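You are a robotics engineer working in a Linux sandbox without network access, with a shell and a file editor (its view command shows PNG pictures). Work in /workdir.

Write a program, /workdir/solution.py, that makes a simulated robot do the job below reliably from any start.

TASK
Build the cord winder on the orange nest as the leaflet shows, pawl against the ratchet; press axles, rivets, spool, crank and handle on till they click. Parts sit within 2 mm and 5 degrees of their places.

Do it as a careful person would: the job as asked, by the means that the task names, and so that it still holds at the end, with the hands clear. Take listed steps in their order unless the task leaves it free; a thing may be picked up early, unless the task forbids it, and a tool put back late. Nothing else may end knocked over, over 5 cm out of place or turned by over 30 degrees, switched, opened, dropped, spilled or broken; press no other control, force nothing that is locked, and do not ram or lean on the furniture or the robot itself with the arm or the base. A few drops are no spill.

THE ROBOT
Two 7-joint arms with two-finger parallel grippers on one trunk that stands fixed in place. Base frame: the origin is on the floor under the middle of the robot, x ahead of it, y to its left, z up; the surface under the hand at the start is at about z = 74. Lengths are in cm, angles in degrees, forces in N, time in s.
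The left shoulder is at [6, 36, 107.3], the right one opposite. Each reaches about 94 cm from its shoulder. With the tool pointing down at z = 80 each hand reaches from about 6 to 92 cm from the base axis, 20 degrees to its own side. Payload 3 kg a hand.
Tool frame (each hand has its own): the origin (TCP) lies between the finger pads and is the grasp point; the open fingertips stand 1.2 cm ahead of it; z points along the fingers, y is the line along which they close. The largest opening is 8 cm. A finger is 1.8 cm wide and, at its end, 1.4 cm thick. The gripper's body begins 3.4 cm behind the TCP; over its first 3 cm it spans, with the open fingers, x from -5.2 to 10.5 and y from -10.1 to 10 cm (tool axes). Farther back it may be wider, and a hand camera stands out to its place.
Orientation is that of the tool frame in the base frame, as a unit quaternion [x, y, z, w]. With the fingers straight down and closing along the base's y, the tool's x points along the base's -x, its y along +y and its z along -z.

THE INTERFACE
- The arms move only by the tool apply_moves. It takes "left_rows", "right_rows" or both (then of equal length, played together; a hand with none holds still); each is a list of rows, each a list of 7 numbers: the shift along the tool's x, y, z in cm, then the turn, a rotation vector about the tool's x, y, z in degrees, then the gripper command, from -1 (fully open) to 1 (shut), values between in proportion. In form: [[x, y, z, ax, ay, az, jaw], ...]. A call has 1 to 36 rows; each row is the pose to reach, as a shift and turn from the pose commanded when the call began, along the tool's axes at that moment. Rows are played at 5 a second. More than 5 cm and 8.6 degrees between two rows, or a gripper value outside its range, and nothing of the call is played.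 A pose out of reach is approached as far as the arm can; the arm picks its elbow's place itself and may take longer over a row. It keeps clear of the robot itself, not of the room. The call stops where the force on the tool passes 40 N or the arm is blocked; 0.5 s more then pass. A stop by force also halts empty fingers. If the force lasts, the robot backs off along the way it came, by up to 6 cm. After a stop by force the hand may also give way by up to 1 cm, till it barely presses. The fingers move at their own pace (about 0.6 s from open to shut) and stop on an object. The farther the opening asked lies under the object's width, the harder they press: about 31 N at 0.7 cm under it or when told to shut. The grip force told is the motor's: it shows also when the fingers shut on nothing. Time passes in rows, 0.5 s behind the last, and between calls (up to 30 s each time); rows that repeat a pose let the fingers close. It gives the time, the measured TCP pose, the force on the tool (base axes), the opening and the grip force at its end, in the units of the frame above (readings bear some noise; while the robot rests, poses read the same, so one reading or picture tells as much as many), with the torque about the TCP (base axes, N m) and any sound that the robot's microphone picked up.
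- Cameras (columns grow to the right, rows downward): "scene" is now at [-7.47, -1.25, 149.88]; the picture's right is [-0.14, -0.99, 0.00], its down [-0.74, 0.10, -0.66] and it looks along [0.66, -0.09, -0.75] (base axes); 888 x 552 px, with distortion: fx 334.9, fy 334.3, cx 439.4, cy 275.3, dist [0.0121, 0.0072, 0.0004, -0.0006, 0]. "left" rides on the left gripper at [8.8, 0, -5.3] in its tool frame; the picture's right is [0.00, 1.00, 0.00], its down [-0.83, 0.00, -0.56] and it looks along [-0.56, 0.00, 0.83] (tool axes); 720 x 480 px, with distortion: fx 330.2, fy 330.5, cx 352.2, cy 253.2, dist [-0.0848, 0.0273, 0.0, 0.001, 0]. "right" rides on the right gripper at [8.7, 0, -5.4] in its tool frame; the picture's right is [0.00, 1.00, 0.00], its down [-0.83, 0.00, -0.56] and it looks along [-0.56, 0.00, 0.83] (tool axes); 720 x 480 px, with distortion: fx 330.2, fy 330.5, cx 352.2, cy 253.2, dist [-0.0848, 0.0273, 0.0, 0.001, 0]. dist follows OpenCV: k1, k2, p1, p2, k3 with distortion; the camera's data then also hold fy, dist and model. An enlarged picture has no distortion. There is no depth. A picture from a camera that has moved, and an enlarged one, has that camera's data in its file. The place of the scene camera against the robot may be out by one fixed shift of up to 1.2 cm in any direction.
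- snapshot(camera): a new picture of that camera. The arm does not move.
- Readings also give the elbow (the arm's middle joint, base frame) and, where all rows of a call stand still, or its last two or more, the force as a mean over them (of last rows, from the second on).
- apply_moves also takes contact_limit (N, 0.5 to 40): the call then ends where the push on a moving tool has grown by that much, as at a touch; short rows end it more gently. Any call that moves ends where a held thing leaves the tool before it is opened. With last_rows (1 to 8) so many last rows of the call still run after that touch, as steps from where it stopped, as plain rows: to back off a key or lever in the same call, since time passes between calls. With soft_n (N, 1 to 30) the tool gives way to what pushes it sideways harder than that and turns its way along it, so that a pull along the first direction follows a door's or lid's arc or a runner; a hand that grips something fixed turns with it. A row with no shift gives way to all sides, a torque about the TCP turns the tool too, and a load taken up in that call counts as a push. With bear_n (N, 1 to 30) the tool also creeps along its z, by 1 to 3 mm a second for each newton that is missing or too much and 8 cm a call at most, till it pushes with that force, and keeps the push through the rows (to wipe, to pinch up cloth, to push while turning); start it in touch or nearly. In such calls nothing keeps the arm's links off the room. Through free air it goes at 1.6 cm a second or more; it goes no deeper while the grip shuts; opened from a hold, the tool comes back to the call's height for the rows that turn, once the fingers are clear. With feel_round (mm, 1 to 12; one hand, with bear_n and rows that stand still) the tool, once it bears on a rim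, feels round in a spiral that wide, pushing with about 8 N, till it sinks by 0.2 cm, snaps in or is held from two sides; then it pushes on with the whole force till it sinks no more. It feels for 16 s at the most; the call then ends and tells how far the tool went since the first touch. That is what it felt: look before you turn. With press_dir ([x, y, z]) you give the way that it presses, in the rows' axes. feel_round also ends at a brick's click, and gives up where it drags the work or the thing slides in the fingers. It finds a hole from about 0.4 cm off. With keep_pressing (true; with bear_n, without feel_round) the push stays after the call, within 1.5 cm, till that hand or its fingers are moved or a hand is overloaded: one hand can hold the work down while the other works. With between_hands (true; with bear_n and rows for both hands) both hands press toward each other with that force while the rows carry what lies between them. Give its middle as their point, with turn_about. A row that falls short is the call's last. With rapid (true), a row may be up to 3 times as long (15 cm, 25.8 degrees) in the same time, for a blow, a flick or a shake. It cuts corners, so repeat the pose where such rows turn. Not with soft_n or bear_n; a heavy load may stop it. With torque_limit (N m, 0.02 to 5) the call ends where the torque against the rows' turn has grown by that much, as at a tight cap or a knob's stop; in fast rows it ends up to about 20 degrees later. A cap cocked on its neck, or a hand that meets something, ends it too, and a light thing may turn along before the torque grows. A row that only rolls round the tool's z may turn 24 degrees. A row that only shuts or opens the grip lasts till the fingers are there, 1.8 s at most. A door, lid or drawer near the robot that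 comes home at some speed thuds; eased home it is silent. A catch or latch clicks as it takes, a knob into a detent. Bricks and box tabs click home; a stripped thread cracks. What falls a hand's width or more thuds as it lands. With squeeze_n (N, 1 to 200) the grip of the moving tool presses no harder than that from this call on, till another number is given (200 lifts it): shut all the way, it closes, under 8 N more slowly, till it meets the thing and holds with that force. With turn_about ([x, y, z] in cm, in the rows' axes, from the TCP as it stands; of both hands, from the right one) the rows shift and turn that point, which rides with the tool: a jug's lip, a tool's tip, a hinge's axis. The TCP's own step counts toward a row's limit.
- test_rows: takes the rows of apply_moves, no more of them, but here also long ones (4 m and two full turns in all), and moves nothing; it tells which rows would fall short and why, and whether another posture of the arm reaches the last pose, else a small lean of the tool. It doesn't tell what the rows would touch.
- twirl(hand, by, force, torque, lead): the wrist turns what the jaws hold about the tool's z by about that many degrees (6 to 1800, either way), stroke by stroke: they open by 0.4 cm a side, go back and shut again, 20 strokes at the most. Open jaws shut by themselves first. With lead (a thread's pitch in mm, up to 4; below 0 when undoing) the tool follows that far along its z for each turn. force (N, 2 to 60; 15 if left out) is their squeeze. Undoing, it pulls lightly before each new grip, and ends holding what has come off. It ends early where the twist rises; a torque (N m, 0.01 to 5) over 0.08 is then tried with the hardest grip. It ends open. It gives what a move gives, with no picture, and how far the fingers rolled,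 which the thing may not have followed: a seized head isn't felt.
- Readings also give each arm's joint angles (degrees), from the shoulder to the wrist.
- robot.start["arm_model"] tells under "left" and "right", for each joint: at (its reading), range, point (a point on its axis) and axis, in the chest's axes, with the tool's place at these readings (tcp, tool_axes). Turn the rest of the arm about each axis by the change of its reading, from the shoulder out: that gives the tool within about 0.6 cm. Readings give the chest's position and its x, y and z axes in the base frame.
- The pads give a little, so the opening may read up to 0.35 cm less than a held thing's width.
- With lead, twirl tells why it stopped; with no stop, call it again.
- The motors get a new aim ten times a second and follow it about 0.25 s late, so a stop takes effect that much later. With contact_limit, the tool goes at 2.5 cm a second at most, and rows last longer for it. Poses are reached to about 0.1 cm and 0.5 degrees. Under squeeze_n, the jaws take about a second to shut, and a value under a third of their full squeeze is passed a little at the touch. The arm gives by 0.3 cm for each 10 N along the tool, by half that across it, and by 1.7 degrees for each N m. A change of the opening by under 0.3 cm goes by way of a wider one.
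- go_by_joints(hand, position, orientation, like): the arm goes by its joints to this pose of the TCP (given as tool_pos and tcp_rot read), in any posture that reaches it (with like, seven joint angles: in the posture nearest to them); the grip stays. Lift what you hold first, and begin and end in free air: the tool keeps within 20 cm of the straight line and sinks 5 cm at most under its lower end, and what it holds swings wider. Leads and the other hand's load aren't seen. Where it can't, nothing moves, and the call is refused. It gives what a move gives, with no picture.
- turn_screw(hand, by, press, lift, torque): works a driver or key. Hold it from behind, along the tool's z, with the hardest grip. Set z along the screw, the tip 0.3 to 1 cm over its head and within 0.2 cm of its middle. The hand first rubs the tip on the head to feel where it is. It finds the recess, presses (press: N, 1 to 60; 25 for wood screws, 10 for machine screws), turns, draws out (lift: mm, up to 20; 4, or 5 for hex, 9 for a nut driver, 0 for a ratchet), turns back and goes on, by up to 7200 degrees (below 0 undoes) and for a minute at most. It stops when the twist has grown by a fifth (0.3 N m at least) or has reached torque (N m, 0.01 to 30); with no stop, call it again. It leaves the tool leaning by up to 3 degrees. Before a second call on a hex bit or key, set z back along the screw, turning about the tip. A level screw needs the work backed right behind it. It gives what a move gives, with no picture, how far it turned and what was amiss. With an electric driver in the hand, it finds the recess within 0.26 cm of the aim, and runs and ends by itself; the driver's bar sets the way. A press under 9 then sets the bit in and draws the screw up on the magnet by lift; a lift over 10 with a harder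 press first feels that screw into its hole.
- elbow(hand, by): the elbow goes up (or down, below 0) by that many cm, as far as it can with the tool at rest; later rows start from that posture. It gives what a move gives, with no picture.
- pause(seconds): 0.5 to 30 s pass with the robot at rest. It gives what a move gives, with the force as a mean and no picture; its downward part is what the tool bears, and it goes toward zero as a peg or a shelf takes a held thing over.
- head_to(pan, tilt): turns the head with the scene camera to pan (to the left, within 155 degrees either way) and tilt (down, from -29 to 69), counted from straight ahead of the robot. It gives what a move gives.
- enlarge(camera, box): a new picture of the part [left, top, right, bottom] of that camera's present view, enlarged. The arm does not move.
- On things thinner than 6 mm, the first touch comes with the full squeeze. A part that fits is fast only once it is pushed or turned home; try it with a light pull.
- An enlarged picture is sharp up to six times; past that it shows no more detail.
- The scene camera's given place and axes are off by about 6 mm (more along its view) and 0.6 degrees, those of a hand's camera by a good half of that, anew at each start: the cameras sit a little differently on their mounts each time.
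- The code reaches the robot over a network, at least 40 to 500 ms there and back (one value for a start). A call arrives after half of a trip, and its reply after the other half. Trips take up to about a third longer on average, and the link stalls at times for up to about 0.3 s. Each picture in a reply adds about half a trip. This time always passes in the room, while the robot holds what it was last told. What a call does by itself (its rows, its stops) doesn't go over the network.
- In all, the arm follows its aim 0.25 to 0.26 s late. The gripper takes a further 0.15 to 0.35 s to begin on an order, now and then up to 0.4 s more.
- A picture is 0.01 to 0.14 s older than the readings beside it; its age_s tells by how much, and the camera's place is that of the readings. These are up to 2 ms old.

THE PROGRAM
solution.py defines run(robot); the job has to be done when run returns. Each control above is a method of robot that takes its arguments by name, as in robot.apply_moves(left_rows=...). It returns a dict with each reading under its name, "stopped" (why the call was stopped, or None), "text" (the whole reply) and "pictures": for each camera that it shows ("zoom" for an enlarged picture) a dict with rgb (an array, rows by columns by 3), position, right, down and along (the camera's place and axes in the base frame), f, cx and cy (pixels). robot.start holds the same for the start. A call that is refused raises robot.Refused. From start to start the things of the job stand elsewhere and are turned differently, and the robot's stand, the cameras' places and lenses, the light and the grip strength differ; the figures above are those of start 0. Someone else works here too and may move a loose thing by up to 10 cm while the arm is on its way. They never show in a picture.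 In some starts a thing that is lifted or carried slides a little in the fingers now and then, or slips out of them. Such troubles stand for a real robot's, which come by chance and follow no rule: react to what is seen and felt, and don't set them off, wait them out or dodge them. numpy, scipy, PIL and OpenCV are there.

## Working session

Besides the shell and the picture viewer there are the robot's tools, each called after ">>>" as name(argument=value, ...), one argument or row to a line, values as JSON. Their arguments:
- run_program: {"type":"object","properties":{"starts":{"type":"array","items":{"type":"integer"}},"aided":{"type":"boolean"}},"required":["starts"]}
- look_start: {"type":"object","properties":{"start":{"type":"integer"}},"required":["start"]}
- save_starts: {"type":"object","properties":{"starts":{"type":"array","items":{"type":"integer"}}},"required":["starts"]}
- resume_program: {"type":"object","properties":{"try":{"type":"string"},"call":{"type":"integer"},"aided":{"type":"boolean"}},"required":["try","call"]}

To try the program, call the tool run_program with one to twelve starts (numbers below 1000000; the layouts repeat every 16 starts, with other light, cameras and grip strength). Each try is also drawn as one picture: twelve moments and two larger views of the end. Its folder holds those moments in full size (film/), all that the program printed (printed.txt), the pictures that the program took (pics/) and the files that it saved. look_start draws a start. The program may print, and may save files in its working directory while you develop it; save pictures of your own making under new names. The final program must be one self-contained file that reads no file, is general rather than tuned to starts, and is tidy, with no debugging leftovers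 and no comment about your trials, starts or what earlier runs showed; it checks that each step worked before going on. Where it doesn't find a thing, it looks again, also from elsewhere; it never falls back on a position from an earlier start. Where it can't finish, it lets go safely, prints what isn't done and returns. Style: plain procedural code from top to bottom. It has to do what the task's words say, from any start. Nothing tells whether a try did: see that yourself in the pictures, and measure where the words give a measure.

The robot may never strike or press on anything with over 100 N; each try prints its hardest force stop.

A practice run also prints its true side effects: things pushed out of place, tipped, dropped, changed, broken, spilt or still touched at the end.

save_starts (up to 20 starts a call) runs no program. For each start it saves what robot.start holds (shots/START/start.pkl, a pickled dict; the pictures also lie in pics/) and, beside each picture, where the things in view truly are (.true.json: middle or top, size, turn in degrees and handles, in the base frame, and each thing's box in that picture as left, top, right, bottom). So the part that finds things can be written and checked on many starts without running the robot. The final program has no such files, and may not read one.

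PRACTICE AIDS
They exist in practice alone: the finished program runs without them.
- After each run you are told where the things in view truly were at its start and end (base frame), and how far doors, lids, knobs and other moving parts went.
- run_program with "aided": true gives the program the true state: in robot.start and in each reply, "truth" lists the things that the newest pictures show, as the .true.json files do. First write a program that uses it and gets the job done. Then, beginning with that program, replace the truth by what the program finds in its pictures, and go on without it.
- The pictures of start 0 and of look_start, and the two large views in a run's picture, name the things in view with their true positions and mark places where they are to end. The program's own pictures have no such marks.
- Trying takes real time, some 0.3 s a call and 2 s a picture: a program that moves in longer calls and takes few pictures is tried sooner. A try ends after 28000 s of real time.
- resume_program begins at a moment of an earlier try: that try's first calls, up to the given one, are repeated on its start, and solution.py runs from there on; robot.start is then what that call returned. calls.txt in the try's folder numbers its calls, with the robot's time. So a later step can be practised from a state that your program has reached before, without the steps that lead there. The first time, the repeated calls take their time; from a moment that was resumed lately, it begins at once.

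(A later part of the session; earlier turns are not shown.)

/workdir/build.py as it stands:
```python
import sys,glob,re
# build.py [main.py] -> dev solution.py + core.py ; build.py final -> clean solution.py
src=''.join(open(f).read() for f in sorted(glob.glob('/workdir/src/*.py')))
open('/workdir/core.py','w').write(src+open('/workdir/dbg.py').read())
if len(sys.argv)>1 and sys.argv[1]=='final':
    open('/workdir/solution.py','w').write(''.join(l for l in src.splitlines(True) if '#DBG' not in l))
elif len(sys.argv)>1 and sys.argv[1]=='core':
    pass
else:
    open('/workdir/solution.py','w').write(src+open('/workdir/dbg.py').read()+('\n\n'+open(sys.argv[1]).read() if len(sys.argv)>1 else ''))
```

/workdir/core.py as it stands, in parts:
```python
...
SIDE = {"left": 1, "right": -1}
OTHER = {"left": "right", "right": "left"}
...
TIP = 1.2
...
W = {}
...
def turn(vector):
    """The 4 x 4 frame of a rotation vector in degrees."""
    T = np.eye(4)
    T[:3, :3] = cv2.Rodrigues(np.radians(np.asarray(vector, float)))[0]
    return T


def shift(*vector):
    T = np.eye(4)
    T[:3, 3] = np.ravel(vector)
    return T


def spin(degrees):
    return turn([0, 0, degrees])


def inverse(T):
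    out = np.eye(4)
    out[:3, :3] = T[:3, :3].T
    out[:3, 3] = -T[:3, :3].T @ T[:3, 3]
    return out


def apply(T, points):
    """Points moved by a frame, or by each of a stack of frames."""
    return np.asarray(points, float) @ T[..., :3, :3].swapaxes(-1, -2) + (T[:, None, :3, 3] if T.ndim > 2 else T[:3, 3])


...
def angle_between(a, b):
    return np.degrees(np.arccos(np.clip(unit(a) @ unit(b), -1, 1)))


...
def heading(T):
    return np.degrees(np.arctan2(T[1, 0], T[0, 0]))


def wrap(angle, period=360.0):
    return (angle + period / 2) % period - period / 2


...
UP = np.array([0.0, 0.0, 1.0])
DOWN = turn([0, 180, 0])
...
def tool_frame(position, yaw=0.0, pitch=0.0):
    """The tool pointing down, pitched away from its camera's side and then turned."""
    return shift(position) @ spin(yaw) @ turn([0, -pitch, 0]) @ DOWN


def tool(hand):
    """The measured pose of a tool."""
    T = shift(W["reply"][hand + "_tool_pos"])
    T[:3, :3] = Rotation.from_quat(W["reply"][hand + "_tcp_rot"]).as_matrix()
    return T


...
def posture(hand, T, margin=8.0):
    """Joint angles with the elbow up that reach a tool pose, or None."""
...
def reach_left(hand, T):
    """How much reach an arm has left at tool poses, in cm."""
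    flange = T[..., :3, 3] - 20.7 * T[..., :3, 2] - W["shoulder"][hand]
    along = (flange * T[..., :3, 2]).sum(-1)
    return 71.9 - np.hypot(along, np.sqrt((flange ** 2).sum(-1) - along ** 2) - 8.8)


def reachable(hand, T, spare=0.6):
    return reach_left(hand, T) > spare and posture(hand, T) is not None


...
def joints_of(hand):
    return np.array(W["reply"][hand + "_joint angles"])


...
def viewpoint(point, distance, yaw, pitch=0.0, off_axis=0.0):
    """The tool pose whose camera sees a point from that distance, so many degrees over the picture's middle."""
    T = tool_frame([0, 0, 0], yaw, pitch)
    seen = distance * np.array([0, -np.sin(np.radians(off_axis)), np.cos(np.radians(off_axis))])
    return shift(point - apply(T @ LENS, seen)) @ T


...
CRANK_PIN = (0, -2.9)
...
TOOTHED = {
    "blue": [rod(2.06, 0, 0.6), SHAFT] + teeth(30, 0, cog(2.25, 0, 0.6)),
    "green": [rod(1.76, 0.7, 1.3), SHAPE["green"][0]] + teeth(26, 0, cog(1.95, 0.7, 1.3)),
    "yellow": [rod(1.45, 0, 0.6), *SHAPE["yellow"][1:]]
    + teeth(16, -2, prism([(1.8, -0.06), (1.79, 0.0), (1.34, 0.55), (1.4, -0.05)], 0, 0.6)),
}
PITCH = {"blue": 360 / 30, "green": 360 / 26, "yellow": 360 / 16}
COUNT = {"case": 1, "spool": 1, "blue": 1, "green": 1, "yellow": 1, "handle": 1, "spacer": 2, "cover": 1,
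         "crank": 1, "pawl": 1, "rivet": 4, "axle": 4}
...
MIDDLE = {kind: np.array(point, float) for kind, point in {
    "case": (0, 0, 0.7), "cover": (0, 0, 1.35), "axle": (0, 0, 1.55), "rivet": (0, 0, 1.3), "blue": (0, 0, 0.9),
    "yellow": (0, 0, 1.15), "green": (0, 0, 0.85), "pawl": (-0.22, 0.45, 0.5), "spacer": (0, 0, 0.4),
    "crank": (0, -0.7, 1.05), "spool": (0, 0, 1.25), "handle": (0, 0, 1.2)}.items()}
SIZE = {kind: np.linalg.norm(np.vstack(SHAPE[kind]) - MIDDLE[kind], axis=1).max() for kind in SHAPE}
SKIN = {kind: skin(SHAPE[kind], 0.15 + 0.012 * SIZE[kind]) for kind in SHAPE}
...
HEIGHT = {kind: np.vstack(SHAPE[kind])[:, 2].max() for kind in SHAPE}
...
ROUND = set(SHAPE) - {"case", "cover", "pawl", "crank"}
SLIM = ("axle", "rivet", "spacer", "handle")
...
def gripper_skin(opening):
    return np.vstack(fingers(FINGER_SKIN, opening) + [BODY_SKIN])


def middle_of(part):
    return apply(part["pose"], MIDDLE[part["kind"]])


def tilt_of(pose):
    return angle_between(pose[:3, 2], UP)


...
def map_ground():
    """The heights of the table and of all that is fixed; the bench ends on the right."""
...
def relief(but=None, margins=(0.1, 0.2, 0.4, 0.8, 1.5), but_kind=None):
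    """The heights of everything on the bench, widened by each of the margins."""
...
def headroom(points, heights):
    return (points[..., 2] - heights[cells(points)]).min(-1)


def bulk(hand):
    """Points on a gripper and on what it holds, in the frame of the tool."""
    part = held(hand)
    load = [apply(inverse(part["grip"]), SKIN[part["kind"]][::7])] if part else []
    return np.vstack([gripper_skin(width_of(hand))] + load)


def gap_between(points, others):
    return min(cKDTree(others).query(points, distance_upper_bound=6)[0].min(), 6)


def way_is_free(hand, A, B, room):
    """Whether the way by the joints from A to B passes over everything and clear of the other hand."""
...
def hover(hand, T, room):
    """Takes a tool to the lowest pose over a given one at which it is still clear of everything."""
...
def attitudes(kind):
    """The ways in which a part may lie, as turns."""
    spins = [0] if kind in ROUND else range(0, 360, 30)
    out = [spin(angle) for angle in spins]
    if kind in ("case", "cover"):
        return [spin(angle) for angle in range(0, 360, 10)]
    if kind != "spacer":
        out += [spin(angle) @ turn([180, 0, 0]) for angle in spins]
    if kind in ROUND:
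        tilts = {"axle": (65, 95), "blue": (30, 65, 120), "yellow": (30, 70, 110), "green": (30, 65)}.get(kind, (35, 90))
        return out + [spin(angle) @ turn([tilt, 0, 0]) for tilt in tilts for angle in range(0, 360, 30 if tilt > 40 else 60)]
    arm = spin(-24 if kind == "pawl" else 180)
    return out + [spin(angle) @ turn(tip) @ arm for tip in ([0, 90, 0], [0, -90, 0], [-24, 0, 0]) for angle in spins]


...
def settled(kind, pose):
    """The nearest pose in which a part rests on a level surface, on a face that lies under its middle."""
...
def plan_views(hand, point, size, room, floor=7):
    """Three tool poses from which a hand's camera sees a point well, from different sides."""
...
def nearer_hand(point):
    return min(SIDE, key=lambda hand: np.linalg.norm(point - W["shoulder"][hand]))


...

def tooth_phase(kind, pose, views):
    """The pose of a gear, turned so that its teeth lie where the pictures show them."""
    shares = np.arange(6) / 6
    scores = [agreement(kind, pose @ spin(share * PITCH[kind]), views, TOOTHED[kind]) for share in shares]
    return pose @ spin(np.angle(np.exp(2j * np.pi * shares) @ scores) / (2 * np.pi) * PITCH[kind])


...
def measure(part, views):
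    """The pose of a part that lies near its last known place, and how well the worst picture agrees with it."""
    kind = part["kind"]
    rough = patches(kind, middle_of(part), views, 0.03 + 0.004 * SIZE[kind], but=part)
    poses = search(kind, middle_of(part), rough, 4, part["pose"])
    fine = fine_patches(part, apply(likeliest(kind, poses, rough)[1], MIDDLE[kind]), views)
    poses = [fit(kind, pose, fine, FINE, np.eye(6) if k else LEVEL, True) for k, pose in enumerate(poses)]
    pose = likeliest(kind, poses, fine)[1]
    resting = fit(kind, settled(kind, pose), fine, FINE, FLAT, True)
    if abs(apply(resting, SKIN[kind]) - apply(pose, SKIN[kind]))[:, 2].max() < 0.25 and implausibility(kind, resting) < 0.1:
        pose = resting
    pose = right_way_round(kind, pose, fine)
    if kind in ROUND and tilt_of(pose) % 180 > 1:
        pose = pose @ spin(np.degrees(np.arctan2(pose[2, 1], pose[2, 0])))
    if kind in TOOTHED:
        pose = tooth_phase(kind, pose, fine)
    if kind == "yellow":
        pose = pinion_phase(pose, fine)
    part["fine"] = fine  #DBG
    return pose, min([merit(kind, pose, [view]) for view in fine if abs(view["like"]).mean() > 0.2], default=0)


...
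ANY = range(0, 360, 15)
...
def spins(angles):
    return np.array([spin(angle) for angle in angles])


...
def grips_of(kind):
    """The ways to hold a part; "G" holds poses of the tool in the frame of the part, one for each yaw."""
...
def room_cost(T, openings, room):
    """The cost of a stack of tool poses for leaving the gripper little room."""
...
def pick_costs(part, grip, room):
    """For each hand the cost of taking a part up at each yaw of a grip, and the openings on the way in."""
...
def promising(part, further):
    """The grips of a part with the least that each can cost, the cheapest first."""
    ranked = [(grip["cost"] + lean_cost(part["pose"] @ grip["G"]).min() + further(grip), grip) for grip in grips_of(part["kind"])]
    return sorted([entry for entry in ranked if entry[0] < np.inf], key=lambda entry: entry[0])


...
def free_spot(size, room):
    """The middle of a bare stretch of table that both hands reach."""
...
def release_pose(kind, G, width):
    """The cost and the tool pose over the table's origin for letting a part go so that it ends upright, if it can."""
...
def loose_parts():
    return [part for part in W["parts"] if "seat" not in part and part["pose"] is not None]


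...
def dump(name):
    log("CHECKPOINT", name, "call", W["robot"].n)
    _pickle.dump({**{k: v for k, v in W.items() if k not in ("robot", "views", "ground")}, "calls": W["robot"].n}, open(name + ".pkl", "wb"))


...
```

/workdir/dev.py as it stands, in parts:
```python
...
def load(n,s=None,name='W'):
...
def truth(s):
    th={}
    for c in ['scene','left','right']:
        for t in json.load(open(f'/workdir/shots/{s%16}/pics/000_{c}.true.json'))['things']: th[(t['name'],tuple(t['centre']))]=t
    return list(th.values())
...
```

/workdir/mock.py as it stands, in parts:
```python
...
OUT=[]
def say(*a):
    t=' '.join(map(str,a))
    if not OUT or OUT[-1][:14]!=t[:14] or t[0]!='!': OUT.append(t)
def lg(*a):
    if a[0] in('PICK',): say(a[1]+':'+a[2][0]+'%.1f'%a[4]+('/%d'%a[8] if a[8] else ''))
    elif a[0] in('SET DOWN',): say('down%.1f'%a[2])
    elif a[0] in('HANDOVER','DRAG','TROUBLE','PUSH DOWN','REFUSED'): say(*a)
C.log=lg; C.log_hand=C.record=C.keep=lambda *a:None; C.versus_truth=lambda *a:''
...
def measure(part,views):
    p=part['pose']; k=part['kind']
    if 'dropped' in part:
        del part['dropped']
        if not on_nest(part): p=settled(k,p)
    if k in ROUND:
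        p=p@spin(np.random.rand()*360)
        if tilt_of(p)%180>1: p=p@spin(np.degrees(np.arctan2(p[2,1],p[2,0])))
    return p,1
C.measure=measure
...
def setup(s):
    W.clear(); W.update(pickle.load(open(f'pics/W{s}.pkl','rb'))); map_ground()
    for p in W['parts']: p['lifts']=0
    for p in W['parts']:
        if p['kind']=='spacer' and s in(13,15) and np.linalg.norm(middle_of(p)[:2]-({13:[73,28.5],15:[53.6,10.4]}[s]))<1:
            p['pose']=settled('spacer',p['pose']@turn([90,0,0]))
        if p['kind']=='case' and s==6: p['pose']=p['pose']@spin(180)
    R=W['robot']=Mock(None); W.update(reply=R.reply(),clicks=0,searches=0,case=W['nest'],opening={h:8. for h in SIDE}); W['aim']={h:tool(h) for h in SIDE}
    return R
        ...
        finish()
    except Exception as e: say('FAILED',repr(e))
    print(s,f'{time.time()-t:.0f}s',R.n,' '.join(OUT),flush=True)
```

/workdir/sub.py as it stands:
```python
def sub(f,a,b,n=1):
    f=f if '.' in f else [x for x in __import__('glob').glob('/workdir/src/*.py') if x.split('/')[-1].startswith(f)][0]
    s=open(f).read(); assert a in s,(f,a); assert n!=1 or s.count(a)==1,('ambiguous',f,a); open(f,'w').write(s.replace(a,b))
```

```bash
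cd /workdir && python3 - <<'E'
from sub import sub
sub('60','''    T = shift(free_spot(4, room) - apply(pose, MIDDLE[part["kind"]]) * [1, 1, 0] + (4 - lowest) * UP) @ T
    T = hover(hand, T, room)
''','''    spot = free_spot(4, room)
    spot[:2] = max(spot[0], 40), np.clip(spot[1], -14, 14)
    T = hover(hand, shift(spot - apply(pose, MIDDLE[part["kind"]]) * [1, 1, 0] + (4 - lowest) * UP) @ T, room)
''')
sub('60','''        if gap_between(apply(viewer, gripper_skin(8)), apply(T, bulk(hand))) > 3.5:''','''        if gap_between(apply(viewer, gripper_skin(8)), apply(T, bulk(hand))) > 3.5 and reachable(OTHER[hand], viewer):''')
E
python3 build.py core; cat > t.py <<'E'
import mock
from mock import *
setup(3)
for hand in SIDE:
  for y in (-14,-7,0,7,14):
    print(hand,y,[[next((d for d in range(20,40,2) if reachable(OTHER[hand],viewpoint(np.array([x,y,79.]),d,yaw*SIDE[hand],26))),None) for yaw in (90,115)]+[reachable(hand,tool_frame([x,y,80],-yaw*SIDE[hand])) for yaw in (90,115)] for x in (36,40,44,50)])
E
timeout 100 python3 t.py; (timeout 560 python3 mock.py 13 3 0 > /tmp/a.txt 2>&1 &); timeout 560 python3 mock.py 14 1 4 > /tmp/b.txt 2>&1; sleep 10; cat /tmp/a.txt /tmp/b.txt | cut -c1-1500
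```

```text
left -14 [[None, 20, True, True], [20, 20, True, True], [20, 20, True, True], [20, 20, True, True]]
left -7 [[20, 20, True, True], [20, 20, True, True], [20, 20, True, True], [20, 20, True, True]]
left 0 [[20, 20, True, True], [20, 20, True, True], [20, 20, True, True], [20, 20, True, True]]
left 7 [[20, 20, True, True], [20, 20, True, True], [20, 20, True, True], [20, 20, True, True]]
left 14 [[20, 20, True, True], [20, 20, True, True], [20, 20, True, True], [20, 20, True, True]]
right -14 [[20, 20, True, True], [20, 20, True, True], [20, 20, True, True], [20, 20, True, True]]
right -7 [[20, 20, True, True], [20, 20, True, True], [20, 20, True, True], [20, 20, True, True]]
right 0 [[20, 20, True, True], [20, 20, True, True], [20, 20, True, True], [20, 20, True, True]]
right 7 [[20, 20, True, True], [20, 20, True, True], [20, 20, True, True], [20, 20, True, True]]
right 14 [[None, 20, True, True], [20, 20, True, True], [20, 20, True, True], [20, 20, True, True]]
13 312s 886 green:r1.3 down0.0 spool:l0.6 down0.1 case:l2.4/30 down0.6 case:r2.2/30 down0.5 case:r2.2/30 down0.5 case:r2.2/30 down0.5 case:r2.2/30 down0.5 case:r2.2/30 down0.5 case:r2.2/30 down0.5 case:r2.2/30 down0.5 case:r2.2/30 down0.5 case:r2.2/30 down0.5 case:r2.2/30 down0.5 case:r2.2/30 down0.5 case:r2.2/30 down0.5 case:r2.2/30 down0.5 case:r2.2/30 down0.5 case:r2.2/30 down0.5 case:r2.2/30 down0.5 case:r2.2/30 down0.5 case:r2.2/30 down0.5 case:r2.2/30 down0.5 case:r2.2/30 FAILED Trouble('the case is lost or does not go in')
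14 128s 964 blue:l0.4 down0.0 handle:r0.5 down0.0 case:l1.2 down0.0 case:l1.1 | axle:l0.5 | axle:l0.4 | axle:l4.2/10 HANDOVER axle 1.64 0.6 | axle:l0.5 | blue:l0.9 | yellow:r0.9 | pawl:l2.2 | green:l1.2 | spacer:l2.1 | spacer:l2.3 | spool:r0.5 down0.0 DRAG -1 4.5 right [81.1 -8.4 77.2] [ 0.38 -0.07 -0.92] cover:r1.0 | rivet:l1.7 | rivet:l2.1/15 | rivet:l1.6 | rivet:l2.3 | crank:r1.9/13 | spool:r0.4 | handle:l0.6 |
1 115s 978 spacer:l1.5 down0.2 green:r1.1 down0.0 case:l1.2 down0.0 case:r1.1 | axle:l0.5 | axle:r0.5 | axle:l0.5 | axle:l0.5 | blue:l0.9 | yellow:r0.9 | pawl:l2.2 | green:l1.1 | spacer:l2.1 | spacer:l2.1 | DRAG 1 4.5 right [82.  -2.7 77.1] [ 0.34  0.   -0.94] cover:r1.0 | rivet:l3.5/1 HANDOVER rivet 2.27 1.28 | rivet:r2.3 | rivet:l1.5 | rivet:l2.2/15 | crank:r5.3/16 down2.0 crank:l1.1 | spool:r0.5 | handle:r1.1/15 |
4 105s 909 handle:r0.5 down0.0 yellow:r0.7/14 down0.2 case:l2.2/15 down0.2 case:r1.4 | axle:r1.2/15 | axle:l4.1/8 HANDOVER axle 1.66 0.6 | axle:l1.1/15 | axle:l1.1/15 | blue:r1.0/15 | yellow:r0.9 | pawl:l1.8/15 down0.2 pawl:r2.3 | green:r1.2 | spacer:l2.5 | spacer:l2.9 | DRAG -1 4.5 right [ 89.5 -11.9  77.2] [ 0.5   0.02 -0.87] cover:r1.6/15 | rivet:l1.6 | rivet:r1.5 | rivet:l1.6 | rivet:l3.8/10 HANDOVER rivet 2.34 1.28 | TROUBLE Trouble('the hand finds no free way')  TROUBLE Trouble('the hand finds no free way')  TROUBLE Trouble('the hand finds no free way')  TROUBLE Trouble('the hand finds no free way')  TROUBLE Trouble('the hand finds no free way')  TROUBLE Trouble('the hand finds no free way')  TROUBLE Trouble('the hand finds no free way')  FAILED Trouble('the hand finds no free way')
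```

```bash
cd /workdir && sleep 30; cat /tmp/a.txt | tail -n +2 | cut -c1-1200; python3 - <<'E'
from sub import sub
sub('mock.py',"""    elif a[0] in('HANDOVER','DRAG','TROUBLE','PUSH DOWN','REFUSED'): say(*a)""","""    elif a[0]=='TROUBLE': say(*a,[f.name for f in traceback.extract_tb(sys.exc_info()[2])][2:]); pickle.dump({k:v for k,v in W.items() if k!='ground'},open(f'/tmp/trouble{os.getpid()}.pkl','wb')); raise SystemExit(' '.join(OUT))
    elif a[0] in('HANDOVER','DRAG','PUSH DOWN','REFUSED'): say(*a)""")
sub('mock.py',"""    except Exception as e: say('FAILED',repr(e))""","""    except Exception as e: say('FAILED',repr(e))
    except SystemExit: say('/tmp/trouble%d.pkl'%os.getpid())""")
sub('mock.py',"""    if a[0] in('PICK',): say(""","""    if a[0] in('PICK',) and sum(o.startswith(a[1]+':') for o in OUT)>4+2*COUNT[a[1]]: say('LOOP',[p['pose'].round(2) for p in W['parts'] if p['kind']==a[1]]); raise SystemExit
    if a[0] in('PICK',): say(""")
E
(timeout 560 python3 mock.py 13 > /tmp/a.txt 2>&1 &); timeout 560 python3 mock.py 4 > /tmp/b.txt 2>&1; sleep 1; cat /tmp/a.txt /tmp/b.txt | cut -c1-1500
```

```text
3 78s 878 green:r1.1 down0.0 spacer:r1.7 down0.2 case:l1.2 down0.0 case:r1.1 | axle:l0.5 | axle:l0.6 | axle:l0.4 | axle:l0.5 | blue:r0.9 | yellow:r1.3/12 | pawl:l2.2/15 | green:r1.1 | spacer:r2.1 | spacer:r2.1 | cover:r0.6 | rivet:r1.6 | rivet:r1.5 | rivet:l1.7 | rivet:l2.2/15 | crank:r1.2 | spool:r0.4 | handle:l0.6 |
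4 137s 871 handle:r0.5 down0.0 yellow:r0.7/14 down0.2 case:l2.2/15 down0.2 case:r1.4 | axle:r1.2/15 | axle:l4.1/8 HANDOVER axle 1.66 0.6 | axle:l1.1/15 | axle:l1.1/15 | blue:r1.0/15 | yellow:r0.9 | pawl:l1.8/15 down0.2 pawl:r2.3 | green:r1.2 | spacer:l2.5 | spacer:l2.9 | DRAG -1 4.5 right [ 89.5 -11.9  77.2] [ 0.5   0.02 -0.87] cover:r1.6/15 | rivet:l1.6 | rivet:r1.5 | rivet:l1.6 | rivet:l3.8/10 HANDOVER rivet 2.34 1.28 | TROUBLE Trouble('the hand finds no free way')  ['close_views', 'take_views', 'go'] /tmp/trouble12125.pkl
```

```bash
cd /workdir && cat /tmp/a.txt | cut -c1-1500; cat > t.py <<'E'
import mock
from mock import *
W.update(pickle.load(open('/tmp/trouble12125.pkl','rb'))); map_ground()
print({h:(tool(h)[:3,3].round(1),joints_of(h).round()) for h in SIDE})
p=[p for p in W['parts'] if p['kind']=='crank'][0]; pt=middle_of(p); hand=nearer_hand(pt); print(pt,hand)
room=relief()
for T in plan_views(hand,pt,SIZE['crank'],relief(p)):
    print(T[:3,3].round(1),posture(hand,T).round(),headroom(apply(T,bulk(hand)),room[1.5]),reach_left(hand,T),[way_is_free(hand,shift(0,0,r)@tool(hand),shift(0,0,r)@T,room) for r in (0,2,4,6,9,12)])
print([(p['kind'],middle_of(p).round(1)) for p in W['parts'] if 'seat' not in p])
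E
timeout 100 python3 t.py
```

```text
{'left': (array([ 44.,  38., 104.]), array([ -3., -28.,   0., 151.,  -0.,  56.,  -3.])), 'right': (array([ 69.2, -46.1,  83.1]), array([-11.,  32.,   2., 117.,   5.,  17., -14.]))}
[ 74.877 -46.142  75.052] right
[ 74.9 -45.9  86.4] [-8. 40. -0. 92. -0. 49. 97.] 11.237641434078114 11.046130266348264 [True, True, True, True, True, True]
[ 69.2 -46.1  83.1] [-11.  32.   2. 117.   5.  17. -14.] 6.598971134326874 20.980529042645287 [True, True, True, True, True, True]
[ 76.3 -51.6  83.1] [ -17.   52.    3.   74.   11.   62. -126.] -110.72436699289933 6.058177943428603 [np.False_, np.False_, np.False_, np.False_, np.False_, np.False_]
[('spool', array([ 84. , -31.7,  75.3])), ('handle', array([54.2, -2.7, 75.2])), ('crank', array([ 74.9, -46.1,  75.1]))]
```

```bash
cd /workdir && python3 - <<'E'
from sub import sub
sub('37','''points = apply(T, gripper_skin(8)[::3])''','''points = apply(T, gripper_skin(8))''')
E
sleep 45; cat /tmp/a.txt | cut -c1-1500
```

```text
13 152s 352 green:r1.3 down0.0 spool:l0.6 down0.1 case:l2.4/30 down0.6 case:r2.2/30 down0.5 case:r2.2/30 down0.5 case:r2.2/30 down0.5 case:r2.2/30 down0.5 case:r2.2/30 down0.5 case:r2.2/30 down0.5 LOOP [array([[-0.  , -1.  ,  0.  , 56.9 ],
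       [ 1.  , -0.  ,  0.  ,  7.5 ],
       [ 0.  , -0.  ,  1.  , 74.05],
       [ 0.  ,  0.  ,  0.  ,  1.  ]])] /tmp/trouble12126.pkl
```

```bash
cd /workdir && python3 - <<'E'
from sub import sub
sub('50','''    cost = np.where(fits, cost + room_cost(T, (width + 1,), room), np.inf)
''','''    if kind not in ROUND:
        cost = cost + (np.array([wrap(heading(pose) - heading(W["nest"])) for pose in T @ inverse(G)]) / 110) ** 2
    cost = np.where(fits, cost + room_cost(T, (width + 1,), room), np.inf)
''')
E
python3 build.py core; cat > runmock.sh <<'E'
#!/bin/bash
# runmock.sh layouts... (two at a time), output in /tmp/mock.txt
rm -f /tmp/mock.txt; echo "$@" | tr ' ' '\n' | OMP_NUM_THREADS=1 OPENBLAS_NUM_THREADS=1 xargs -P2 -I{} sh -c 'timeout 500 python3 mock.py {} >> /tmp/mock.txt 2>&1'
E
chmod +x runmock.sh; ./runmock.sh 13 4 0 15 6 7 9 10; cat /tmp/mock.txt | cut -c1-1200
```

```text
13 56s 540 green:r1.5/15 down0.2 spool:l0.6 down0.1 case:l2.4/30 down0.6 case:r1.2 | axle:r0.7 | axle:r1.1/15 | axle:l0.6 | axle:l0.6 | blue:l0.9 | yellow:r0.9 | pawl:r2.1/15 | green:r1.2 | spacer:l2.2 | TROUBLE Trouble('the spacer cannot be gripped where it lies')  ['take_up', 'make_room'] /tmp/trouble12201.pkl
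4 111s 983 handle:r0.5 down0.0 yellow:r0.7/14 down0.2 case:r2.7/30 down0.6 case:r1.1 | axle:r1.2/15 | axle:l4.1/8 HANDOVER axle 1.66 0.6 | axle:l1.1/15 | axle:l1.1/15 | blue:r1.0/15 | yellow:r0.9 | pawl:l1.9/15 down0.2 pawl:r2.0/15 | green:r1.2 | spacer:l2.5 | spacer:l2.9 | DRAG -1 4.5 right [ 89.5 -11.9  77.2] [ 0.5   0.02 -0.87] cover:r1.6/15 | rivet:l1.6 | rivet:r1.5 | rivet:l1.6 | rivet:l3.8/10 HANDOVER rivet 2.34 1.28 | crank:r1.3 | spool:r0.9 | handle:r0.6 |
15 14s 85 axle:l0.4 down0.0 axle:l0.4 down0.0 TROUBLE Trouble('the spacer cannot be gripped where it lies')  ['take_up', 'make_room'] /tmp/trouble12210.pkl
6 72s 528 yellow:r0.4 down0.0 case:r1.2 down0.1 case:r1.1 | axle:r0.5 | axle:r8.2/14 HANDOVER axle inf 0.6 down7.2 axle:l3.5/6 HANDOVER axle 0.94 0.6 | axle:r1.7/15 | axle:l0.7 | blue:r0.9 | yellow:r0.9 | pawl:l2.2 | green:r1.2 | spacer:l2.2 | TROUBLE Trouble('the spacer cannot be gripped where it lies')  ['take_up', 'make_room'] /tmp/trouble12214.pkl
0 254s 1054 blue:r0.4 down0.0 spacer:r1.7 down0.2 case:l1.2 down0.0 case:l1.1 | axle:l0.5 | axle:r0.4 | axle:l0.5 | axle:l0.5 | blue:l0.9 | yellow:r1.1/20 | pawl:l2.1 | green:r1.2 | spacer:r2.1 | spacer:l2.1 | cover:r1.0 | rivet:r4.3/16 HANDOVER rivet 2.28 1.28 | rivet:l1.6 | rivet:l1.5 | rivet:l2.8/15 | crank:r9.8/4 HANDOVER crank inf 0 down7.2 crank:l8.2/7 HANDOVER crank inf 0 down7.2 crank:l8.2/7 HANDOVER crank inf 0 down7.2 crank:l8.2/7 HANDOVER crank inf 0 down7.2 crank:l8.2/7 HANDOVER crank inf 0 down7.2 crank:l8.2/7 HANDOVER crank inf 0 down7.2 crank:l8.2/7 HANDOVER crank inf 0 down7.2 LOOP [array([[-0.  , -0.  , -1.  , 45.95],
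       [-0.14,  0.99, -0.  , -1.11],
       [ 0.99,  0.14, -0.  , 75.14],
       [ 0.  ,  0.  ,  0.  ,  1.  ]])] /tmp/trouble12207.pkl
7 122s 954 yellow:r0.4 down0.0 green:r1.2 down0.0 case:l1.2 down0.0 case:r1.1 | axle:r0.5 | axle:r0.4 | axle:l4.8/2 HANDOVER axle 2.28 0.6 | axle:l0.6 | blue:r0.9 | yellow:r0.9 | pawl:l4.3 | green:r1.1 | spacer:l2.1 | spacer:l2.2 | cover:r1.6/15 down0.2 cover:r0.4 | rivet:r2.4/15 | rivet:r1.5 | rivet:l2.2/15 | rivet:r3.8/30 down0.6 rivet:r1.5 | crank:r1.2 | spool:r0.4 | handle:r0.6 |
9 58s 161 yellow:r0.5 down0.0 case:l1.5/15 down0.2 case:r1.1 | rivet:r10.3/30 down7.2 TROUBLE Trouble('the axle cannot be gripped where it lies')  ['take_up', 'make_room'] /tmp/trouble12223.pkl
10 136s 1043 spacer:l1.5 down0.2 yellow:r0.5 down0.0 green:l2.0/11 down0.5 case:l1.5 down0.3 case:r1.1 | axle:l0.5 | axle:l0.5 | axle:r0.5 | axle:l0.5 | blue:r0.9 | yellow:r0.9 | pawl:r2.2 | green:l1.2 | spacer:l2.2 | spacer:r2.1 | cover:r2.9/15 down0.6 cover:l0.5 | rivet:l1.5 | rivet:l3.5/4 HANDOVER rivet 2.25 1.28 | rivet:l8.2/1 HANDOVER rivet inf 1.28 down7.2 rivet:l3.9 HANDOVER rivet 2.39 1.28 | rivet:l2.1 | crank:l1.2 | spool:r0.5 | handle:l0.8 |
```

```bash
cd /workdir && cat > t.py <<'E'
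import mock
from mock import *
for f,kind in ((12201,'spacer'),(12210,'spacer'),(12214,'spacer'),(12223,'axle')):
    W.clear(); W.update(pickle.load(open(f'/tmp/trouble{f}.pkl','rb'))); map_ground()
    print(f,W['nest'][:3,3])
    for p in loose_parts():
        if p['kind']!=kind: continue
        room=relief(p); pts=apply(p['pose'],SKIN[kind])
        print(kind,apply(inverse(W['nest']),middle_of(p)).round(2),round(tilt_of(p['pose'])),p['pose'][:3,2].round(2),'low',round(pts[:,2].min()-W['table'],2),[(o['kind'],round(gap_between(pts,apply(o['pose'],SKIN[o['kind']])),1),round(tilt_of(o['pose']))) for o in W['parts'] if o is not p and gap_between(pts,apply(o['pose'],SKIN[o['kind']]))<4], min(min(c.min() for c in pick_costs(p,g,room)[0].values()) for _,g in promising(p,lambda g:0)))
print(len(grips_of('spacer')), sorted({round(angle_between(g['G'][0][:3,2],-UP)) for g in grips_of('spacer')}))
E
timeout 400 python3 t.py
```

```text
12201 [69.004 -3.512 75.253]
spacer [-31.54   4.02  -0.6 ] 90 [ 0.03 -1.   -0.  ] low -0.0 [] inf
12210 [58.977  1.486 75.248]
spacer [-8.56 -5.09 -0.6 ] 90 [ 0.34 -0.94 -0.  ] low -0.0 [] inf
spacer [-32.67  15.85  -0.8 ] 0 [0. 0. 1.] low 0.0 [('axle', np.float64(2.6), 0)] 1.3852171974384642
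12214 [64.006 -8.502 75.222]
spacer [-34.76  -1.33  -0.8 ] 0 [0. 0. 1.] low 0.0 [] inf
12223 [63.994 -8.486 75.233]
axle [-23.32  13.31   0.35] 0 [0. 0. 1.] low 0.0 [('rivet', np.float64(2.9), 0)] 0.5089466125104142
axle [-11.58   3.44  -0.66] 96 [-0.35  0.93 -0.1 ] low 0.06 [('case', np.float64(2.7), 0)] inf
axle [-15.15 -21.01   0.35] 0 [0. 0. 1.] low 0.0 [] 0.38326953503433353
axle [-0.08  9.75  0.35] 0 [0. 0. 1.] low 0.0 [('spacer', np.float64(3.1), 0), ('spacer', np.float64(2.0), 0), ('cover', np.float64(2.9), 0)] 0.47648931646892945
633 [0, 15, 30, 45, 60, 75, 90, 105, 120, 135, 150, 165, 180]
```

```bash
cd /workdir && cat > t.py <<'E'
import mock
from mock import *
for s in (13,15):
    print([(t['centre'],t['tilt'],t['yaw'],t.get('size')) for t in truth(s) if 'spacer' in t['name']])
W.clear(); W.update(pickle.load(open(f'/tmp/trouble12207.pkl','rb'))); map_ground()
p=[p for p in W['parts'] if p['kind']=='crank'][0]; p.pop('hand',None); room=relief(p); R=[]
for least,g in promising(p,lambda g:0):
    picks,_=pick_costs(p,g,room); c=np.minimum(*picks.values())
    if c.min()<99:
        k=c.argmin(); G=g['G'][k]; rc,T=release_pose('crank',G,g['width'])
        R.append((round(angle_between(G[:3,2],-UP)),g['width'],round(c[k],1),round(rc,1),round(tilt_of(T@inverse(G))),round(G[2,0],1),apply(G,[0,0,TIP]).round(1)))
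for r in sorted(R,key=lambda r:r[:3])[:25]: print(r)
E
timeout 400 python3 t.py
```

```text
[([74.3, 23.6, 75.6], 0, 164.0, [1.2, 1.2, 0.8]), ([73.0, 28.5, 74.6], 90, 0.0, [1.2, 1.2, 0.8])]
[([53.6, 10.4, 74.6], 90, 90.0, [1.2, 1.2, 0.8]), ([74.7, 34.2, 74.4], 0, -35.0, [1.2, 1.2, 0.8])]Traceback (most recent call last):
  File "/workdir/t.py", line 5, in <module>
    W.clear(); W.update(pickle.load(open(f'/tmp/trouble12207.pkl','rb'))); map_ground()
                                    ~~~~^^^^^^^^^^^^^^^^^^^^^^^^^^^^^^^
FileNotFoundError: [Errno 2] No such file or directory: '/tmp/trouble12207.pkl'
```

```bash
cd /workdir && python3 - <<'E'
from sub import sub
sub('37','''    if kind in ROUND and tilt_of(pose) % 180 > 1:
        pose = pose @ spin(np.degrees(np.arctan2(pose[2, 1], pose[2, 0])))
''','''    if kind in ROUND:
        pose = squared(pose)
''')
sub('37','''def tooth_phase(''','''def squared(pose):
    """The pose of a round part, turned about its axis so that grips come level and in line with the plates."""
    x, y, _ = (W["nest"][:3, 0] if abs(pose[2, 2]) > 0.9995 else UP) @ pose[:3, :3]
    return pose @ spin(np.degrees(np.arctan2(y, x)))


def tooth_phase(''')
sub('mock.py','''        if tilt_of(p)%180>1: p=p@spin(np.degrees(np.arctan2(p[2,1],p[2,0])))
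''','''        p=squared(p)
        if k in TOOTHED: p=p@spin((np.random.rand()-.5)*PITCH[k])
''')
sub('mock.py','''            p['pose']=settled('spacer',p['pose']@turn([90,0,0]))''','''            p['pose']=shift(*{13:[73,28.5],15:[53.6,10.4]}[s],W['table']+0.6)@spin({13:0,15:90}[s])@turn([90,0,0])@shift(0,0,-0.4)''')
sub('mock.py',"""say('LOOP',[p['pose'].round(2) for p in W['parts'] if p['kind']==a[1]]); raise SystemExit""","""say('LOOP'); pickle.dump({k:v for k,v in W.items() if k!='ground'},open(f'/tmp/trouble{os.getpid()}.pkl','wb')); raise SystemExit""")
E
python3 build.py core; cat > t.py <<'E'
import mock
from mock import *
for s in (0,1):
  setup(s)
  p=[p for p in W['parts'] if p['kind']=='crank'][0]; print(p['pose'].round(2), apply(inverse(W['nest']),middle_of(p)))
  if s==0: p['pose']=shift(46,-1,75.14)@np.array([[0,0,-1,0],[-.14,.99,0,0],[.99,.14,0,0],[0,0,0,1]]); p['pose']=settled('crank',p['pose']); W['parts']=[p]
  room=relief(p); R=[]
  for least,g in promising(p,lambda g:0):
    picks,_=pick_costs(p,g,room); c=np.minimum(*picks.values())
    if c.min()<99:
        k=c.argmin(); G=g['G'][k]; rc,T=release_pose('crank',G,g['width'])
        R.append((round(angle_between(G[:3,2],-UP)),g['width'],round(float(c[k]),1),round(float(rc),1),round(tilt_of(T@inverse(G))),round(float(G[2,0]),1),apply(G,[0,0,TIP]).round(1).tolist()))
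  for r in sorted(R,key=lambda r:r[:3])[:12]: print(r)
E
timeout 400 python3 t.py
```

```text
[[ 0.04 -0.26  0.97 65.06]
 [ 0.19 -0.95 -0.26  0.73]
 [ 0.98  0.19  0.01 75.09]
 [ 0.    0.    0.    1.  ]] [-4.614  7.229 -0.297]
(60, 2.16, 2.4, 7.1, 60, -0.9, [-0.2, -0.1, -0.6])
(75, 2.16, 1.7, 7.1, 70, -1.0, [-0.2, -0.1, -0.4])
(75, 2.16, 1.7, 7.1, 70, 1.0, [-0.2, -0.1, -0.4])
(75, 2.16, 1.8, 7.1, 70, -1.0, [-0.4, -0.1, -0.4])
(75, 2.16, 1.8, 7.1, 70, 1.0, [-0.4, -0.1, -0.4])
(75, 2.16, 2.5, 7.1, 70, -1.0, [-0.4, -0.1, -0.6])
(75, 2.16, 2.5, 7.1, 70, 1.0, [-0.4, -0.1, -0.6])
(90, 0.56, 2.1, 7.1, 90, -1.0, [-0.2, -3.0, 2.7])
(90, 0.56, 2.1, 7.1, 90, 1.0, [-0.2, -3.0, 2.7])
(90, 0.56, 2.3, 7.1, 90, -1.0, [-0.2, -3.0, 2.8])
(90, 0.56, 2.3, 7.1, 90, 1.0, [-0.2, -3.0, 2.8])
(90, 2.16, 1.0, 7.1, 90, 1.0, [-0.4, -0.1, -0.0])
[[  0.04  -0.32   0.95  70.93]
 [  0.11  -0.94  -0.32 -29.96]
 [  0.99   0.11   0.    75.08]
 [  0.     0.     0.     1.  ]] [31.09  13.18  -0.212]
(60, 2.16, 3.4, 7.1, 60, -0.9, [-0.2, -0.1, -0.6])
(75, 2.16, 2.3, 7.1, 70, -1.0, [-0.2, -0.1, -0.4])
(75, 2.16, 2.4, 7.1, 70, 1.0, [-0.2, -0.1, -0.4])
(75, 2.16, 3.3, 7.1, 70, -1.0, [-0.4, 0.0, -0.4])
(75, 2.16, 3.4, 7.1, 70, 1.0, [-0.4, 0.0, -0.4])
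(75, 4.66, 2.8, 7.1, 70, -1.0, [-0.2, -1.2, 0.7])
(75, 4.66, 3.3, 2.0, 30, 1.0, [-0.2, -1.2, 0.7])
(75, 4.66, 3.9, 7.1, 70, -1.0, [-0.2, -1.2, 0.9])
(90, 2.16, 1.6, 7.1, 90, -1.0, [-0.4, 0.0, -0.0])
(90, 2.16, 1.6, 7.1, 90, -1.0, [-0.2, -0.1, -0.0])
(90, 2.16, 1.7, 7.1, 90, 1.0, [-0.4, 0.0, -0.0])
(90, 2.16, 1.7, 7.1, 90, -1.0, [-0.4, 0.0, -0.1])
```

```bash
cd /workdir && python3 - <<'E'
from sub import sub
sub('50','''((0, -1.25), 4.66, 1.1, 1.6, (0, 180)), (CRANK_PIN, 0.56, 1.9, 2.6, ANY)],''','''((0, -1.25), 4.66, 1.1, 1.6, (0, 8, -8, 180, 188, 172)),
              (CRANK_PIN, 0.56, 1.9, 2.6, ANY)],''')
sub('50','''                                      "firm": main and length > 0.3})
    return grips''','''                                      "firm": main and length > 0.3})
    for yaw, roll, depth in product((-90, 90), (84, 90, 96), (0.75, 0.85, 0.95)) if kind in SLIM else ():
        G = shift(0, 0, HEIGHT[kind] / 2) @ turn([0, roll, 0]) @ tool_frame([0, 0, depth], yaw)
        grips.append({"G": spins(ANY) @ G, "width": HEIGHT[kind] + 0.04, "cost": 2 + depth, "firm": False})
    return grips''')
sub('10','''from functools import cache
''','''from functools import cache
from itertools import product
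''')
E
python3 build.py core; ./runmock.sh 13 15 0 9 6 1; cat /tmp/mock.txt | cut -c1-1200
```

```text
15 25s 189 case:l1.2 down0.1 case:l1.1 | axle:l0.5 | axle:l0.4 | axle:l0.5 | TROUBLE Trouble('the axle cannot be gripped where it lies')  ['take_up', 'make_room'] /tmp/trouble12415.pkl
0 102s 951 blue:r0.4 down0.0 spacer:r1.7 down0.2 case:l1.2 down0.0 case:l1.1 | axle:l0.5 | axle:r0.4 | axle:l0.5 | axle:l0.5 | blue:l0.9 | yellow:r0.8/6 | pawl:l2.1 | green:r1.2 | spacer:r2.1 | spacer:l2.1 | cover:r1.0 | rivet:r4.3/16 HANDOVER rivet 2.28 1.28 | rivet:l1.6 | rivet:l1.5 | rivet:l2.7/15 | crank:l4.1/15 down2.1 crank:l1.2 | spool:r0.5 | handle:r1.0 |
13 136s 792 green:r1.3 down0.0 spool:l0.6 down0.1 case:l2.4/30 down0.6 case:r1.2 | axle:r0.7 | axle:r1.1/15 | axle:l0.6 | axle:l0.6 | blue:l0.9 | yellow:r1.0 | pawl:r2.1/15 | green:r1.2 | spacer:l2.2 | spacer:l9.6 HANDOVER spacer inf 1.2 down7.3 spacer:r8.2 HANDOVER spacer inf 1.2 down7.3 spacer:r8.2 HANDOVER spacer inf 1.2 down7.3 spacer:r8.2 HANDOVER spacer inf 1.2 down7.3 spacer:r8.2 HANDOVER spacer inf 1.2 down7.3 spacer:r8.2 HANDOVER spacer inf 1.2 down7.3 spacer:r8.2 HANDOVER spacer inf 1.2 down7.3 spacer:r8.2 HANDOVER spacer inf 1.2 down7.3 LOOP /tmp/trouble12414.pkl
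9 49s 162 yellow:r0.5 down0.0 case:l1.5/15 down0.2 case:r1.1 | rivet:r10.0/30 down7.2 TROUBLE Trouble('the axle cannot be gripped where it lies')  ['take_up', 'make_room'] /tmp/trouble12424.pkl
6 115s 908 yellow:r0.4 down0.0 case:r1.2 down0.1 case:r1.1 | axle:r0.5 | axle:r8.2/14 HANDOVER axle inf 0.6 down7.2 axle:l3.5/6 HANDOVER axle 0.94 0.6 | axle:r1.7/15 | axle:l0.7 | blue:r0.9 | yellow:r0.9 | pawl:l2.2 | green:r1.2 | spacer:l2.2 | spacer:l2.9 | DRAG -1 4.5 right [ 84.8 -14.1  77.1] [ 0.24  0.03 -0.97] cover:r0.8 | rivet:l2.0 | rivet:r2.7/15 | rivet:l2.0 | rivet:l2.1 | crank:r1.2 | spool:r0.6 | handle:l0.6 |
1 97s 836 spacer:l1.5 down0.2 green:r1.1 down0.0 case:l1.2 down0.0 case:r1.1 | axle:l0.5 | axle:r0.5 | axle:l0.5 | axle:l0.5 | blue:l0.9 | yellow:r0.9 | pawl:l2.2 | green:l1.1 | spacer:l2.1 | spacer:l2.1 | DRAG 1 4.5 right [82.  -2.7 77.1] [ 0.34  0.   -0.94] cover:r1.0 | rivet:l3.5/1 HANDOVER rivet 2.27 1.28 | rivet:r2.0 | rivet:l1.5 | rivet:l2.2/15 | crank:r4.4/15 down2.5 TROUBLE Trouble('a pose is out of reach')  ['deliver', 'set_down', 'hover', 'go', 'travel'] /tmp/trouble12432.pkl
```

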